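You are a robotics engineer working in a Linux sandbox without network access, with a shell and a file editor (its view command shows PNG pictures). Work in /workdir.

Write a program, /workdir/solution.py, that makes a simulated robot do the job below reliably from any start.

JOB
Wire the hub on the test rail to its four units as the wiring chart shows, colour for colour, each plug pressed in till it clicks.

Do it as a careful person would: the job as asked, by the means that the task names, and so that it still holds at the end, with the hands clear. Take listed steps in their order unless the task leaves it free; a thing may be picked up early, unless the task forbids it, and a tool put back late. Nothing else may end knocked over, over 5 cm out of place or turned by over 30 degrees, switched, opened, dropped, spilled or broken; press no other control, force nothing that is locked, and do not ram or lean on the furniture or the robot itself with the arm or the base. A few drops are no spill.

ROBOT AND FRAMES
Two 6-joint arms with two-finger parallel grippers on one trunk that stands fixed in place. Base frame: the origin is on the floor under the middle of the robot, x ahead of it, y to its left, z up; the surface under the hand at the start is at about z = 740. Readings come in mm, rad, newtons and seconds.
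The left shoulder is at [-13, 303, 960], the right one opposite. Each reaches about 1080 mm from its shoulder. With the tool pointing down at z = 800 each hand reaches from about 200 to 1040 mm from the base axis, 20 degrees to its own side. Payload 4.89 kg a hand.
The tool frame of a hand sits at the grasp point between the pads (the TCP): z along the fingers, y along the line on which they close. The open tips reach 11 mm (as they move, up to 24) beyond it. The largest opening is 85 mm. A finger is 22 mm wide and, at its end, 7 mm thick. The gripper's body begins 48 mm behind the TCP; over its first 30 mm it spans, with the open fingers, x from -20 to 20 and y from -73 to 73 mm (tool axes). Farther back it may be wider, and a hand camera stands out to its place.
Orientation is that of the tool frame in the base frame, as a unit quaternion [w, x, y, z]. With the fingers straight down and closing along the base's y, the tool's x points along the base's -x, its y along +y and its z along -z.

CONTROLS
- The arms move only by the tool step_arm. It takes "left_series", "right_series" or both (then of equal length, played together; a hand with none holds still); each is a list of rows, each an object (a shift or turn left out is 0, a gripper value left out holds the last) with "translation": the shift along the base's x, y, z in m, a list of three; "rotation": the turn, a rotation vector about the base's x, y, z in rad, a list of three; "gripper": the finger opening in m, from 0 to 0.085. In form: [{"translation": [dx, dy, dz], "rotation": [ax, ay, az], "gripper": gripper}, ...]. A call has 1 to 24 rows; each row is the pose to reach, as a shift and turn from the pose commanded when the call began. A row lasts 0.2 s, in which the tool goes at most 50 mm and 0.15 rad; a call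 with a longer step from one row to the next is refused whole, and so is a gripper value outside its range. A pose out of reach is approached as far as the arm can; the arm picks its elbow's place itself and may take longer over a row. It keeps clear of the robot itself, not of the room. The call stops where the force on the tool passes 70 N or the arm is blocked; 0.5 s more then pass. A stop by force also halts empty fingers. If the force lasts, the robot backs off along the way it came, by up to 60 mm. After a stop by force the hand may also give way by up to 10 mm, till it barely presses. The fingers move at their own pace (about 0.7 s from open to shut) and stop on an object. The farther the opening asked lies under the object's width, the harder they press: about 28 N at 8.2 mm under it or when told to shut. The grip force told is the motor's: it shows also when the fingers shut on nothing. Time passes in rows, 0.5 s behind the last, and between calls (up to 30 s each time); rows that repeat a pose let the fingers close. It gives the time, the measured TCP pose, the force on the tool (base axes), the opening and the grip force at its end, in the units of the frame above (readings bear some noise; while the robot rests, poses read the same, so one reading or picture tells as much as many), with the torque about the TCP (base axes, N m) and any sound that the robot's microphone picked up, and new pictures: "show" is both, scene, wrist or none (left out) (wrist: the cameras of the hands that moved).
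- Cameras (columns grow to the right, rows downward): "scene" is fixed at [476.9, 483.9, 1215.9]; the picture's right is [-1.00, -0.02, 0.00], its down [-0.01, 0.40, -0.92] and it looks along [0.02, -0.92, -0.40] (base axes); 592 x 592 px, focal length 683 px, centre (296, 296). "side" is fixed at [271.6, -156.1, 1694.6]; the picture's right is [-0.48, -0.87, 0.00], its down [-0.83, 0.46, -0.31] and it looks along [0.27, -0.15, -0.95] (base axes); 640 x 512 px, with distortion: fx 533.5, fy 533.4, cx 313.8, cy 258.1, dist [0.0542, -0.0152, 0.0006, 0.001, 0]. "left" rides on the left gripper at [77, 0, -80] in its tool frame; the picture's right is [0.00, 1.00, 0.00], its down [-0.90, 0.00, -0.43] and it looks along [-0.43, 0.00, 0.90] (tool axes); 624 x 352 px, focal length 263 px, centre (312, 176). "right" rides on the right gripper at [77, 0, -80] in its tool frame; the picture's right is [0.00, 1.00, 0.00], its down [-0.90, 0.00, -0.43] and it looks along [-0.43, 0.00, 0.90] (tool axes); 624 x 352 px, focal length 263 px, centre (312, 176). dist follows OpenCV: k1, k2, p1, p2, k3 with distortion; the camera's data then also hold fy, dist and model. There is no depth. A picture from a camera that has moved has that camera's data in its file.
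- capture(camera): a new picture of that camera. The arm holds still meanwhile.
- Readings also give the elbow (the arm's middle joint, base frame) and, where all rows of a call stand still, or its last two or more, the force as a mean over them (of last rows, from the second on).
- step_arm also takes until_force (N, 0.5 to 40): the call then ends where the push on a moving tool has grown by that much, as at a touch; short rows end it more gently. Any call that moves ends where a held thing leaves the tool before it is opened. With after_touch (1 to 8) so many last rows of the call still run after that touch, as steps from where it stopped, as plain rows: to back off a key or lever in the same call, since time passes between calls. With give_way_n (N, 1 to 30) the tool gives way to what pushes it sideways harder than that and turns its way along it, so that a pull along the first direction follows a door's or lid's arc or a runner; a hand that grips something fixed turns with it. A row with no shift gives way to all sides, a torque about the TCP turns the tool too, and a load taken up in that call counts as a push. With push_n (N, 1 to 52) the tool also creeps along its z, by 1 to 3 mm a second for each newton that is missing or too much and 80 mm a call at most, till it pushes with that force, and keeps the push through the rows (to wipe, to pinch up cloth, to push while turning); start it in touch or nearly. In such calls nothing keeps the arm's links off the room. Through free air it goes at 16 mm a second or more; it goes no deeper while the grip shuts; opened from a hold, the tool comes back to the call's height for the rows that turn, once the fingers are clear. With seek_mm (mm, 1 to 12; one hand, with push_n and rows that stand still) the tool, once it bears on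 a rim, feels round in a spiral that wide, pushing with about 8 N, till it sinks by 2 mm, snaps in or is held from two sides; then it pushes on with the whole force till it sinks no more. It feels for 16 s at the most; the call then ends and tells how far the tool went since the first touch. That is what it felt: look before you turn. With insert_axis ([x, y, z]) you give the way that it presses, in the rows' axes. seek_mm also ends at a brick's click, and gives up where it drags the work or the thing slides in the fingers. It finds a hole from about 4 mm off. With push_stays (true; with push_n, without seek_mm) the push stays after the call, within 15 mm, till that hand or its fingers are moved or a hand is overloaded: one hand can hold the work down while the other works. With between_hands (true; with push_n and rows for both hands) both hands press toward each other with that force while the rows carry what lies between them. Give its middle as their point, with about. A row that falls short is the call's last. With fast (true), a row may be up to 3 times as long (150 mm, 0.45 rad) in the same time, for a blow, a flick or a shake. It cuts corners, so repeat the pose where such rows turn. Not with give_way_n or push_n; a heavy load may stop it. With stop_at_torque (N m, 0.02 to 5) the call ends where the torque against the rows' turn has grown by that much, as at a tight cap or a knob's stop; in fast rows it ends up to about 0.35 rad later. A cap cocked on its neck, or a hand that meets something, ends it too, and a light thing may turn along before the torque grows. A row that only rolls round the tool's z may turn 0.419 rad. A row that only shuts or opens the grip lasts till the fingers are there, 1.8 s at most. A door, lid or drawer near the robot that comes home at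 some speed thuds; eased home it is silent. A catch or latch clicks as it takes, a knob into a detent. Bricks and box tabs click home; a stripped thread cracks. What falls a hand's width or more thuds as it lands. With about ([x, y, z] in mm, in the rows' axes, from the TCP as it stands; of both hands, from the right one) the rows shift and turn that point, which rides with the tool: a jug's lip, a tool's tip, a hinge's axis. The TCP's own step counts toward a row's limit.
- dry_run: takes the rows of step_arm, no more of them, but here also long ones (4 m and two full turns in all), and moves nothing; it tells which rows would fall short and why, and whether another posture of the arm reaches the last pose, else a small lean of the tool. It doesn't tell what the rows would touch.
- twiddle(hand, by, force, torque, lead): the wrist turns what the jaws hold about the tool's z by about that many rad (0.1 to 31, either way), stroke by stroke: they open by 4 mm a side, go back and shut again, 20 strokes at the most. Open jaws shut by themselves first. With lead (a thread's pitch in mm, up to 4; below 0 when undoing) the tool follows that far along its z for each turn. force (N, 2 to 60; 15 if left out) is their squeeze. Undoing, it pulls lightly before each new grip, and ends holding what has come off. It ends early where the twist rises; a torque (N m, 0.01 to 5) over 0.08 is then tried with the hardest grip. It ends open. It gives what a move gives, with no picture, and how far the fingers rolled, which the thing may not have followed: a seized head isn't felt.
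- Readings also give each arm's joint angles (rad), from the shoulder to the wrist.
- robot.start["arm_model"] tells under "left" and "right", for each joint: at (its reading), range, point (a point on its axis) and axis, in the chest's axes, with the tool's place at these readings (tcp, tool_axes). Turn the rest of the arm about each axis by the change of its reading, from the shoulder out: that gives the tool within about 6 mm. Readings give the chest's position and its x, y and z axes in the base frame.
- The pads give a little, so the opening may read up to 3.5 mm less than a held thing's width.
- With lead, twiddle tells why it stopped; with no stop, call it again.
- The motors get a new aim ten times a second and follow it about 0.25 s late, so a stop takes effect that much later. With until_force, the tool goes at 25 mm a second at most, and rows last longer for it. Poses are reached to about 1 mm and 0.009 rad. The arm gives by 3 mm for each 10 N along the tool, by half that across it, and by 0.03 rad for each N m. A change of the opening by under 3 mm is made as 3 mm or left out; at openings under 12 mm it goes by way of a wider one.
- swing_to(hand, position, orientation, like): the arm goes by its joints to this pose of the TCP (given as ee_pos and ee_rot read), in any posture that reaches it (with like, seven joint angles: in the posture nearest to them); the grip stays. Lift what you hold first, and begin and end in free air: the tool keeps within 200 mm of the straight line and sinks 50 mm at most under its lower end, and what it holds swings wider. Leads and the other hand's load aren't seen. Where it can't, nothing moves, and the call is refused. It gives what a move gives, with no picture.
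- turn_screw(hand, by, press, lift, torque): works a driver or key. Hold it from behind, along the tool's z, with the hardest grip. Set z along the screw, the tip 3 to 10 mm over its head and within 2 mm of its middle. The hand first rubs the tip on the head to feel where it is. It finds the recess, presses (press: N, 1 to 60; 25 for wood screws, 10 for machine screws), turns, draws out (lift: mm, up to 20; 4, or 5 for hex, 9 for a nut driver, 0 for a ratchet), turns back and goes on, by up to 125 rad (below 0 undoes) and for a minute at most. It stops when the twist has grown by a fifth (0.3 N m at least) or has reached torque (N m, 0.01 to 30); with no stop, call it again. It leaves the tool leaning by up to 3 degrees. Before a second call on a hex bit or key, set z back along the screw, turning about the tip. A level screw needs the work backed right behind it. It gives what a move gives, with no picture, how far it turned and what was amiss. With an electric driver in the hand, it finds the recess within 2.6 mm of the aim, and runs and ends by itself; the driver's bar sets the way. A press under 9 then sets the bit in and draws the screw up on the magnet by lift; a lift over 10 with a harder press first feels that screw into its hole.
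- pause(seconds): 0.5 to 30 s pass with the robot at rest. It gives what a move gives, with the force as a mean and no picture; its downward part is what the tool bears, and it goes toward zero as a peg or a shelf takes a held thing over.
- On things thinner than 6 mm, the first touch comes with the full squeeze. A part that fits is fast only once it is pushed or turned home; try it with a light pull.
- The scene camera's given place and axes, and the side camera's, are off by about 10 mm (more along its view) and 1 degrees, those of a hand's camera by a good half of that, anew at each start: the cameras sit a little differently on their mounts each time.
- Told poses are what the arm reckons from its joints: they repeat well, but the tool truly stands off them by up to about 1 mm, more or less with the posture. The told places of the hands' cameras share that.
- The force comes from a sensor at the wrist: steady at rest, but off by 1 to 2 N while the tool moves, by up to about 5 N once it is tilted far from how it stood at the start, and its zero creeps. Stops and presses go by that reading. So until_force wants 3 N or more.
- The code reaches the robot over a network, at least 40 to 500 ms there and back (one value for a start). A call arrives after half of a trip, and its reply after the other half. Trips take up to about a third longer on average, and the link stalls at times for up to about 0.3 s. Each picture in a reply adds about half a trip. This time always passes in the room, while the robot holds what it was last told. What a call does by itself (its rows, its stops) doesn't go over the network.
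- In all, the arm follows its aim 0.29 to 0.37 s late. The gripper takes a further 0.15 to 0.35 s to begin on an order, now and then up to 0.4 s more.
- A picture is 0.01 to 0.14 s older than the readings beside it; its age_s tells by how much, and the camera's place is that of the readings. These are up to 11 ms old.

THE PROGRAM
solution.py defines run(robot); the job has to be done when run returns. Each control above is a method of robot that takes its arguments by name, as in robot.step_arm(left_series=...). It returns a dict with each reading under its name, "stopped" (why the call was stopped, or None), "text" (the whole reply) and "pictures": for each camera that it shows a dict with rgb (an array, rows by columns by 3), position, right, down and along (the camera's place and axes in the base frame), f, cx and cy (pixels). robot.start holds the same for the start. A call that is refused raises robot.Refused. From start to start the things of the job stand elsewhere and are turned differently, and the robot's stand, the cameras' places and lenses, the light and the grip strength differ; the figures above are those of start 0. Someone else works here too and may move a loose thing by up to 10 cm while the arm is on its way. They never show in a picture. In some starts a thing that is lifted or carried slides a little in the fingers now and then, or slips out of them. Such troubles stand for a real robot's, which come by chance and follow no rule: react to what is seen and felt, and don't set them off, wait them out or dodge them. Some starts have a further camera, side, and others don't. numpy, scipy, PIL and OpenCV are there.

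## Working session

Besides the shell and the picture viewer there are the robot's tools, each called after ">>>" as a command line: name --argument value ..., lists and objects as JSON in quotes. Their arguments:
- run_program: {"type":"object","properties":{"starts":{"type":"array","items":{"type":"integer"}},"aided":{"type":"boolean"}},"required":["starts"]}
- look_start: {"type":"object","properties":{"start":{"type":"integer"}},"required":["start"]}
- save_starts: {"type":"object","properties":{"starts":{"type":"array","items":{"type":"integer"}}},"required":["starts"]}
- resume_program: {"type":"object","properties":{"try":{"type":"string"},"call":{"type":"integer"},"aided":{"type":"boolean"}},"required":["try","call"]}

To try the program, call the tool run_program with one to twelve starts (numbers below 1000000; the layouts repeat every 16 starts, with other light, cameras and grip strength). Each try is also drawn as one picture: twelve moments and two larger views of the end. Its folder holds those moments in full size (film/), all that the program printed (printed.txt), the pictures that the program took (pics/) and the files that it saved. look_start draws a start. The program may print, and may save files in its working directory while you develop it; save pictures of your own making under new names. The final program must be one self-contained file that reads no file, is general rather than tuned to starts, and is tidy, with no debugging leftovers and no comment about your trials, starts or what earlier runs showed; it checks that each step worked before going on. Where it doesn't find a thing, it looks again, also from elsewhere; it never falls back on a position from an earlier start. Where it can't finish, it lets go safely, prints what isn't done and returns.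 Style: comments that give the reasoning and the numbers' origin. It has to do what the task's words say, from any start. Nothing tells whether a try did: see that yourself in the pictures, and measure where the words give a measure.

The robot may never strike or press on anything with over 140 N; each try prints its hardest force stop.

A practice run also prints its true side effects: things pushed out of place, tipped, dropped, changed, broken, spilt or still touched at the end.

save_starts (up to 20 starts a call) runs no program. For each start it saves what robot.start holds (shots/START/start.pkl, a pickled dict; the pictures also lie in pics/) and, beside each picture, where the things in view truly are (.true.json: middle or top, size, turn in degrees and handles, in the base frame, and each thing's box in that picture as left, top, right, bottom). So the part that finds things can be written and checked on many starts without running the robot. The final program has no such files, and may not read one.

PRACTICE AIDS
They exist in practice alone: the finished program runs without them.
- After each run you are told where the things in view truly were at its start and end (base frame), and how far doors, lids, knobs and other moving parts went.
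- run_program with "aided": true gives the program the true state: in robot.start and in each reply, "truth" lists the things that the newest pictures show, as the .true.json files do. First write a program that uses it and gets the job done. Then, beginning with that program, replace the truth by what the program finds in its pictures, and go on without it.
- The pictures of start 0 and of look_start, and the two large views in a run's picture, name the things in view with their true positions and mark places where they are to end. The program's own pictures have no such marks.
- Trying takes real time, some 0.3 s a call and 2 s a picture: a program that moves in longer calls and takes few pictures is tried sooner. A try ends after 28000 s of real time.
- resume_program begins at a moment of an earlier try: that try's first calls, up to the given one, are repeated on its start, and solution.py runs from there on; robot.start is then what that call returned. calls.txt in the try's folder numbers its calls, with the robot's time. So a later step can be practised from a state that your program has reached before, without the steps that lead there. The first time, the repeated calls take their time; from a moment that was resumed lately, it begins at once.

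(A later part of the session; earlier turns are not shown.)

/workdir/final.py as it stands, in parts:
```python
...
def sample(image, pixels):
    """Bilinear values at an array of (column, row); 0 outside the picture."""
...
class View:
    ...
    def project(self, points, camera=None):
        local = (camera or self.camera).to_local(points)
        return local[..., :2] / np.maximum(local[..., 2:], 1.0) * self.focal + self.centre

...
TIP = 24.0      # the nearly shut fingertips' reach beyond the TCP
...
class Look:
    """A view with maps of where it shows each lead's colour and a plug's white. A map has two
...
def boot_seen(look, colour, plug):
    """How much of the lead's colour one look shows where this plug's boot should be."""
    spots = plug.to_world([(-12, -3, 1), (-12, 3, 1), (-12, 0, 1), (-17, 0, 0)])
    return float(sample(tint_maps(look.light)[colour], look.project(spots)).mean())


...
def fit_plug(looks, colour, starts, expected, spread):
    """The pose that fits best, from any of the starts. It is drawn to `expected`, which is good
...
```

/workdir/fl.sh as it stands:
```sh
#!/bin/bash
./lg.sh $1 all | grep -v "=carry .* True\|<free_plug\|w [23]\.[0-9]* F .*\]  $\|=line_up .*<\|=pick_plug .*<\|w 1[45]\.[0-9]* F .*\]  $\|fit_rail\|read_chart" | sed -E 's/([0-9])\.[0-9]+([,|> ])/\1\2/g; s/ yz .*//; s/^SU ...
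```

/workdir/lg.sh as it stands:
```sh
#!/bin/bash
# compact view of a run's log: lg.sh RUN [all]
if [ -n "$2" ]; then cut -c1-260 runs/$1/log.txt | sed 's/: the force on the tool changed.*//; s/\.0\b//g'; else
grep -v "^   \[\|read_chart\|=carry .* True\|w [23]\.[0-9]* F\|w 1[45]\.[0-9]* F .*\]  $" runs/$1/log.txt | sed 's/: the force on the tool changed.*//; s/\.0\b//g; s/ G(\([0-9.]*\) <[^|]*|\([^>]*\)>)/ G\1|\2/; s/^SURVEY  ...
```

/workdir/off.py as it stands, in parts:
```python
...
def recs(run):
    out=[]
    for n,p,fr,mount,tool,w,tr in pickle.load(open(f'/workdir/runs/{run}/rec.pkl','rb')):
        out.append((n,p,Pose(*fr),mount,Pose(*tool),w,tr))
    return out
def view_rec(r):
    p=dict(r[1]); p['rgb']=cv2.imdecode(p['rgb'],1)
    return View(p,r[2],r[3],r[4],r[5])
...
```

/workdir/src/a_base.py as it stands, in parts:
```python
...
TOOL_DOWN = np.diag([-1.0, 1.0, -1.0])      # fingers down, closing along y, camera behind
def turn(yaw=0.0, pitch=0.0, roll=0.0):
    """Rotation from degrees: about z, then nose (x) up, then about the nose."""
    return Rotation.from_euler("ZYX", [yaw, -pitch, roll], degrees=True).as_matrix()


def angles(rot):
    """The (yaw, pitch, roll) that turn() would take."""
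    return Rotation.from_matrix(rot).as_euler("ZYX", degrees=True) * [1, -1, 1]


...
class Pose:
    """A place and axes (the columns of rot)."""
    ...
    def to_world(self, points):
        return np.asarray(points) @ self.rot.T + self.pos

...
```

```bash
cd /workdir; cat off.py; cat > t30.py <<'E'
from off import *
import sys
cases=[('025_start43',36,'yellow',(-164,113,3)),('025_start43',96,'red',(-179,37,-9)),('025_start34',52,'red',(-148,-101,-81))]
ims=[]
for run,n,col,(x,y,h) in cases:
    R=recs(run); v=view_rec(R[n]); L=Look(v)
    plug=Pose([x,y,5],turn(h))
    now=fit_plug([L],col,[plug],plug,np.array([3,3,0.1,0.02,0.02,0.15]))
    print(run,n,R[n][0],now[0].pos.round(1),angles(now[0].rot).round(1),now[1],boot_seen(L,col,now[0]),boot_seen(L,col,plug), np.median(v.rgb[L.before_rail>0],axis=0))
    im=np.ascontiguousarray(v.rgb[...,::-1].astype(np.uint8))
    for p in v.project(now[0].to_world([(-12, -3, 1), (-12, 3, 1), (-12, 0, 1), (-17, 0, 0)])): cv2.circle(im,tuple(np.int32(p)),1,(255,0,255),-1)
    ims.append(im)
    print(sample(L.light,v.project(now[0].to_world([(-12, -3, 1), (-12, 3, 1), (-12, 0, 1), (-17, 0, 0)]))).round(2))
cv2.imwrite('v/a.png',np.vstack(ims))
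E
python t30.py
```

```text
import pickle, time, glob
for f in sorted(glob.glob('/workdir/src/[a-p]_*.py')): exec(compile(open(f).read(), f, 'exec'))
def view_of(r, rail, mount):
    w,x,y,z=r['right_ee_rot']
    tool=rail.inverse()@Pose(r['right_ee_pos'],Rotation.from_quat([x,y,z,w]).as_matrix())
    return View(r['pictures']['right'],rail,mount,tool,r['right_grip_width'])
def load(s):
    log,p,r,m=pickle.load(open(f'runs/010_start{s}/out2.pkl','rb'))
    rail=Pose(p,r)
    return log,rail,m
def truth(log,rail):
    T={}
    for l in log:
        for t in l.get('truth',[]):
            if 'lead plug' in t['name']: T[(t['name'].split()[0],tuple(t['centre']))]=(t['name'].split()[0],rail.to_local(t['centre']),t['yaw']+90,t['tilt'],t['foot_top_z'])
    return list(T.values())
def recs(run):
    out=[]
    for n,p,fr,mount,tool,w,tr in pickle.load(open(f'/workdir/runs/{run}/rec.pkl','rb')):
        out.append((n,p,Pose(*fr),mount,Pose(*tool),w,tr))
    return out
def view_rec(r):
    p=dict(r[1]); p['rgb']=cv2.imdecode(p['rgb'],1)
    return View(p,r[2],r[3],r[4],r[5])
def overlay(v,plug,scale=8,half=42):
    c=v.project(plug.to_world([2,0,0])).astype(int); x0,y0=c-half
    im=cv2.resize(np.uint8(v.rgb[y0:y0+2*half,x0:x0+2*half]),None,fx=scale,fy=scale,interpolation=cv2.INTER_CUBIC)
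    for a,b,y,z in PLUG_PARTS[1:]:
        P=((v.project(plug.to_world(box_corners((a,-y,-z),(b,y,z))))-[x0,y0]+0.5)*scale).astype(int)
        for i,j in [(1,3),(3,7),(7,5),(5,1),(0,1),(2,3),(0,2)]: cv2.line(im,tuple(P[i].tolist()),tuple(P[j].tolist()),(255,0,255),1)
    return im[...,::-1]
025_start43 36 81 [-163.2  114.1    5. ] [4.  0.1 1.2] 0.004660435332512339 0.9998453259468079 0.9979469776153564 [115. 119. 114.]
[[1.44 1.15 0.37]
 [1.38 1.1  0.32]
 [1.42 1.11 0.32]
 [1.5  1.19 0.32]]
025_start43 96 269 [-179.2   37.9    5. ] [-7.8  0.2  1.6] 0.00388528436610476 0.91324782371521 0.937518835067749 [113. 119. 113.]
[[1.28 0.44 0.44]
 [1.23 0.42 0.42]
 [1.29 0.45 0.43]
 [1.28 0.38 0.39]]
025_start34 52 135 [-148.9 -101.     5. ] [-80.6  -0.1   1.1] 0.004651941832435824 0.9271825551986694 0.9322857856750488 [108. 124. 120.]
[[1.32 0.45 0.45]
 [1.24 0.43 0.42]
 [1.26 0.43 0.42]
 [1.16 0.34 0.32]]
```

View /workdir/v/a.png

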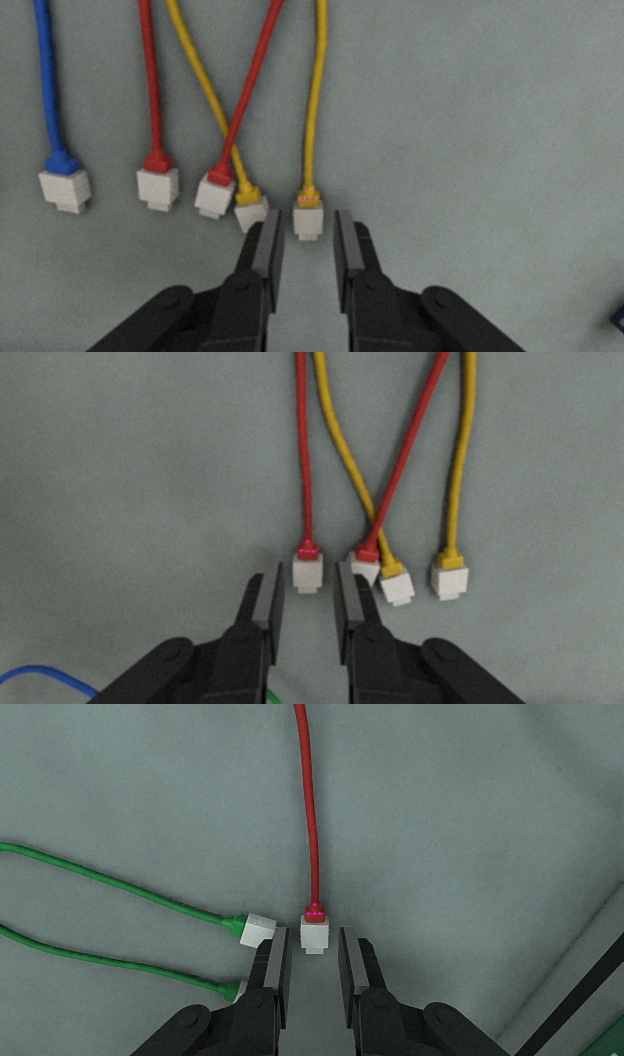

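```bash
cd /workdir; ls runs/025_start43; sed -n '83,90p' runs/025_start43/calls.txt | cut -c1-400; python - <<'E'
from off import *
R=recs('025_start43')
for n in (36,96):
    print(R[n][4].pos, angles(R[n][4].rot@TOOL_DOWN), R[n][5])
E
```

```text
calls.txt
film
film.png
log.txt
pics
printed.txt
rec.pkl
solution.py
83 236.8 s step_arm
84 238.5 s step_arm
85 240.4 s step_arm
86 241.8 s step_arm
87 243.9 s step_arm
88 245.0 s step_arm
89 246.8 s step_arm
90 249.1 s step_arm
[-172.05672691  113.18530617   46.67510609] [3.14284653 1.9514991  0.0600217 ] 22.8
[-188.34286625   39.60431905   46.57510609] [-8.43902666  1.96841144 -0.20072711] 22.8
```

```bash
cd /workdir; cat > t31.py <<'E'
from off import *
R=recs('025_start43'); v=view_rec(R[36])
x0,y0,s=300,190,7
im=cv2.resize(np.uint8(np.clip(v.rgb[y0:y0+130,x0:x0+150]*2.2,0,255)),None,fx=s,fy=s,interpolation=cv2.INTER_CUBIC)[...,::-1].copy()
def P(p): return tuple(np.int32((v.project(v.tool.to_world(p))-[x0,y0]+.5)*s).tolist())
h=v.opening/2
for x,c in ((11,(0,255,0)),(-11,(255,0,255))):
  for hh in range(0,45,5):
    cv2.line(im,P([x,h,TIP-hh]),P([x,h+20,TIP-hh]),c,1)
  for yy in (0,7,10,15,20): cv2.line(im,P([x,h+yy,TIP]),P([x,h+yy,TIP-40]),c,1)
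  break
cv2.imwrite('v/a.png',im)
E
python t31.py
```

```text
(no output)
```

View /workdir/v/a.png

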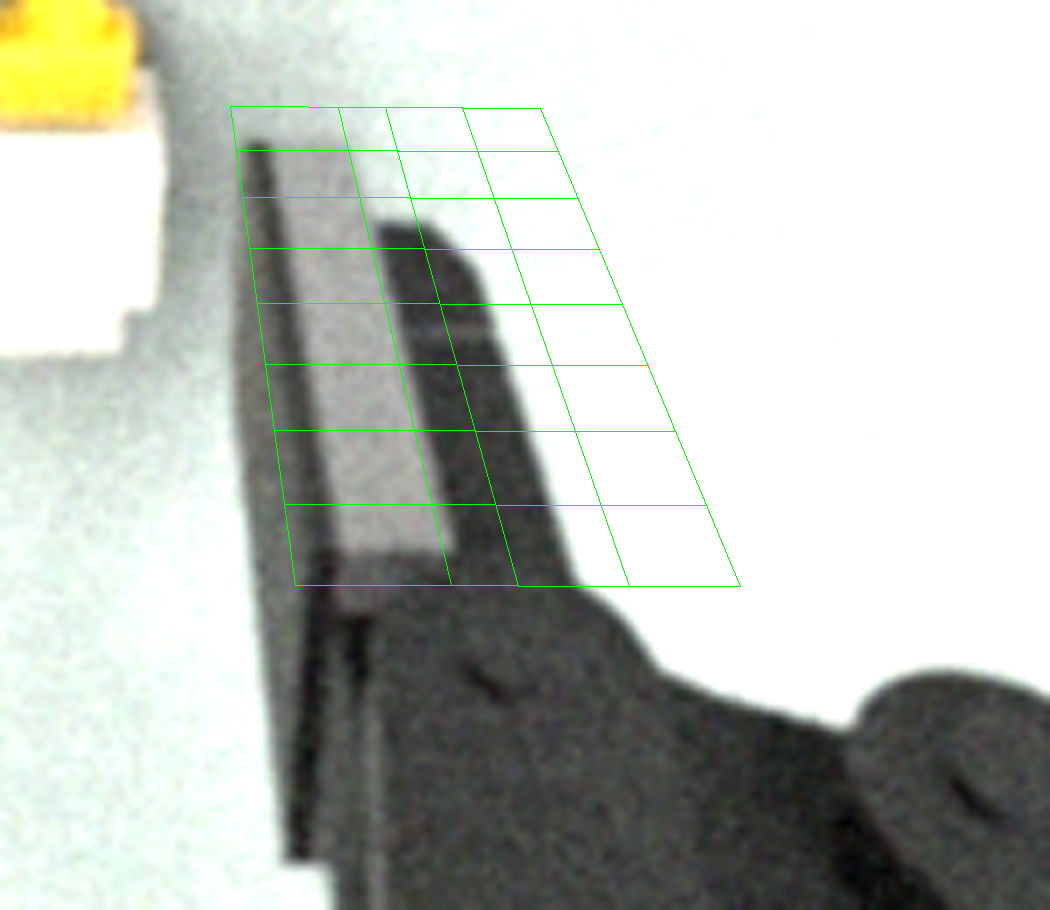

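```bash
cd /workdir; ./fl.sh 025_start36 | cut -c1-200 | sed -n '1,42p'; echo; ./fl.sh 025_start37 | cut -c1-200 | sed -n '1,42p'
```

```text
L8 n0  [r [<-53,-43,5|33> <-79,-3,5|33>]] [y [<-66,170,5|-4> <-69,123,5|-4>]] [g [<-120,-125,5|-34> <-148,-167,5|-36>]] [b [<-19,90,5|6> <-13,43,5|7>]]
 >drag 18 G(1 <-225,162,26|84,-30,-0>)
L15 n0  [r [<-53,-43,5|33> <-79,-3,5|33>]] [y [<-175,188,5|-7> <-177,136,5|-9>]] [g [<-120,-125,5|-34> <-148,-167,5|-36>]] [b [<-19,90,5|7> <-13,43,5|7>]]
 >drag 37 G(1 <-172,42,26|-82,-30,0>)
L22 n0  [r [<-53,-43,5|33> <-79,-3,5|33>]] [y [<-175,188,5|-7> <-177,136,5|-9>]] [g [<-120,-125,5|-34> <-148,-167,5|-36>]] [b [<-174,101,5|-4> <-174,51,5|-6>]]
 >drag 57 G(1 <-200,-106,26|-61,30,0>)
L29 n0  [r [<-180,-65,5|-11> <-176,-1,5|-7>]] [y [<-175,188,5|-7> <-177,136,5|-9>]] [g [<-137,-116,5|-33> <-154,-162,5|-34>]] [b [<-174,101,5|-4> <-174,51,5|-6>]]
 >drag 77 G(1 <-279,-60,26|74,-30,-0>)
L36 n0  [r [<-236,-72,5|10> <-234,-19,5|9>]] [y [<-175,188,5|-7> <-177,135,5|-9>]] [g [<-180,-98,6|-9,-6,-2> <-177,-147,5|-11>]] [b [<-174,51,5|-6> <-174,101,5|-4>]]
 >wire 96  green <-180,-98,6|-9,-6,-2> HUB 1 G(0 <-185,-96,25|-9,-4,-2>)
  =press 119 CLICK
L45 n1  [r [<-165,-13,5|25,-5,0> <-173,11,5|13>]] [y [<-175,188,5|-7> <-177,135,5|-9>]] [g [<-186,-119,5|-92>]] [b [<-174,101,5|-4> <-174,51,5|-6>]]
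 >wire 130  green <-186,-119,5|-92> COMPASS G(0 <-186,-112,24|-92,2,0>)
  =press 153 CLICK
L54 n2  [r [<-99,-60,9|19,-4,-1> <-157,22,5|39>]] [y [<-175,188,5|-7> <-177,136,5|-9>]] [b [<-174,101,5|-4> <-174,51,5|-6>]]
 >drag 165 G(1 <-256,-105,26|-43,30,0>)
L61 n2  [r [<-179,21,5|-1> <-175,-35,5|-7>]] [y [<-177,136,5|-9> <-175,188,5|-7>]] [b [<-174,101,5|-4> <-174,51,5|-6>]]
 >wire 184  yellow <-177,136,5|-9> AIRSPEED G(0 <-184,137,24|-9,2,0>)
  =press 206 CLICK
L70 n3  [r [<-175,-34,5|-6> <-179,21,5|-1>]] [y [<-110,240,5|63>]] [b [<-174,51,5|-6> <-174,101,4|-4,-2,-72>]]
 >wire 217  yellow <-110,240,5|63> HUB 3 G(1 <-113,233,24|63,2,0>)
  =press 240 CLICK
L79 n4  [r [<-175,-35,5|-7> <-179,21,5|-1>]] [b [<-174,101,5|-4> <-174,51,5|-6>]]
 >wire 251  red <-179,21,5|-1> HUB 2 G(0 <-186,21,24|-1,2,0>)
  =press 273 CLICK
L88 n5  [r [<-169,56,11|-165,-33,71>]] [b [<-174,101,5|-4> <-175,54,3|-3,-10,6>]]
 >lay_anew 284  red
    call 293 t 809 <-33,16,69|0,12,-0> w 15 F [-0, 0, 0.1]  pop
 >lay_down 293 <-202,230,26|0,12,0> <-39,17,99|0,12,0> <-242,230,316|0,12,0>
L96 n4  [r [<-191,230,5|-15> <-249,135,5|-44>]] [b [<-175,102,5|-6> <-174,55,5|-5>]]
 >wire 309  blue <-174,55,5|-5> TELEMETRY G(2 <-181,63,28|-5,2,-16>)
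    call 318 t 893 <-180,62,27|-4,2,-15> w 16 F [-1, -1, 0.7]  
  =press 333 CLICK
L105 n5  [r [<-191,230,5|-14> <-249,135,5|-44>]] [b [<-199,-56,5|103>]]
 >wire 344  blue <-199,-56,5|103> HUB 4 G(0 <-198,-64,24|103,2,0>)
  =press 366 CLICK
L114 n6  [r [<-191,230,5|-15> <-249,135,5|-44>]]
 >wire 377  red <-249,135,5|-44> HUB 2 G(0 <-254,140,24|-44,2,0>)
  =press 400 CLICK
L123 n7  [r [<-220,156,6|109,-3,-6>]]
 >wire 411  red <-220,156,6|109,-3,-6> RECEIVER G(0 <-219,150,26|109,-1,-6>)
  =press 434 CLICK

L8 n0  [r [<-41,-49,5|-7> <-38,-1,5|-9>]] [y [<-146,128,5|-21> <-129,172,5|-21>]] [g [<-107,-138,5|-7> <-112,-185,5|-7>]] [b [<-100,81,5|13> <-94,32,5|12>]]
 >drag 18 G(1 <-286,204,26|74,30,-0>)
L15 n0  [r [<-42,-50,5|-7> <-38,-1,5|-9>]] [y [<-176,188,5|-8> <-176,137,5|-11>]] [g [<-107,-137,5|-7> <-112,-185,5|-7>]] [b [<-100,81,5|13> <-94,32,5|12>]]
 >drag 38 G(1 <-253,25,26|-90,-30,0>)
L22 n0  [r [<-41,-49,5|-7> <-38,-1,5|-8>]] [y [<-176,188,5|-8> <-176,137,5|-11>]] [g [<-107,-138,5|-7> <-112,-185,5|-6>]] [b [<-180,31,5|-10> <-175,87,5|-9>]]
 >drag 58 G(0 <-196,-9,26|-89,-15,0>)
L29 n0  [r [<-175,-34,5|-3> <-177,15,5|-3>]] [y [<-176,188,5|-8> <-176,137,5|-11>]] [g [<-107,-138,5|-6> <-112,-185,5|-6>]] [b [<-191,31,5|-12> <-175,86,5|-8>]]
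 >drag 78 G(1 <-264,-143,26|86,-30,-0>)
L36 n0  [r [<-175,-34,5|-3> <-177,15,5|-3>]] [y [<-176,137,5|-11> <-176,188,5|-8>]] [g [<-183,-163,5|-17> <-182,-112,5|-16>]] [b [<-191,31,5|-12> <-175,87,5|-8>]]
 >wire 97  yellow <-176,137,5|-11> AIRSPEED G(0 <-183,138,24|-11,2,0>)
  =press 120 CLICK
L45 n1  [r [<-175,-34,5|-4> <-177,15,5|-3>]] [y [<-118,239,5|68>]] [g [<-183,-163,5|-17> <-182,-112,5|-16>]] [b [<-191,31,5|-12> <-176,86,1|-11,-10,-81>]]
 >wire 131  yellow <-118,239,5|68> HUB 3 G(0 <-121,232,24|68,2,0>)
  =press 156 CLICK
L55 n2  [r [<-175,-34,5|-3> <-177,15,5|-3>]] [g [<-183,-163,5|-17> <-182,-112,5|-16>]] [b [<-175,87,5|-8> <-191,30,5|-12>]]
 >wire 167  green <-182,-112,5|-16> HUB 1 G(0 <-189,-110,24|-16,2,0>)
  =press 190 CLICK
L64 n3  [r [<-175,-34,5|-3> <-176,14,5|-3>]] [g [<-197,-96,5|-96>]] [b [<-175,86,5|-8> <-190,30,5|-11>]]
 >wire 201  green <-197,-96,5|-96> COMPASS G(0 <-196,-89,24|-96,2,0>)
  =press 224 CLICK
L73 n4  [r [<-175,-34,5|-3> <-176,15,5|-3>]] [b [<-175,86,5|-8> <-190,30,5|-11>]]
 >free_plug 235  blue <-190,30,5|-11>
 >drag 236 G(0 <-234,39,26|-9,-15,0>)
L80 n4  [r [<-175,-34,5|-3> <-176,15,5|-3>]] [b [<-214,48,5|-13> <-188,87,5|-15>]]
 >wire 255  red <-176,15,5|-3> HUB 2 G(0 <-183,15,24|-3,2,0>)
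  =press 277 CLICK
L89 n5  [r [<-104,-95,3|-56,2,84>]] [b [<-214,48,5|-12> <-188,87,5|-15>]]
 >lay_anew 288  red
    call 297 t 725 <-32,17,69|1,12,0> w 15 F [-0, -1, -0.2]  pop
 >lay_down 297 <-202,230,26|0,12,0> <-39,17,99|1,12,0> <-242,230,316|0,12,0>
L97 n4  [r [<-190,231,5|-10> <-251,134,5|-44>]] [b [<-213,48,5|-13> <-190,88,5|-18>]]
 >wire 313  blue <-213,48,5|-13> TELEMETRY G(2 <-219,56,28|-12,2,-16>)
    call 322 t 804 <-218,56,28|-12,2,-15> w 16 F [0, -0, 1.3]  
  =press 336 CLICK
L106 n5  [r [<-191,231,5|-11> <-251,134,5|-44>]] [b [<-216,-65,5|110>]]
 >wire 347  blue <-216,-65,5|110> HUB 4 G(0 <-214,-72,24|110,2,-0>)
  =press 369 CLICK
L115 n6  [r [<-190,231,5|-11> <-251,134,5|-44>]]
 >wire 380  red <-251,134,5|-44> HUB 2 G(0 <-256,139,24|-44,2,-0>)
  =press 402 CLICK
L124 n7  [r [<-222,157,5|110>]]
 >wire 413  red <-222,157,5|110> RECEIVER G(0 <-219,150,24|110,2,0>)
```

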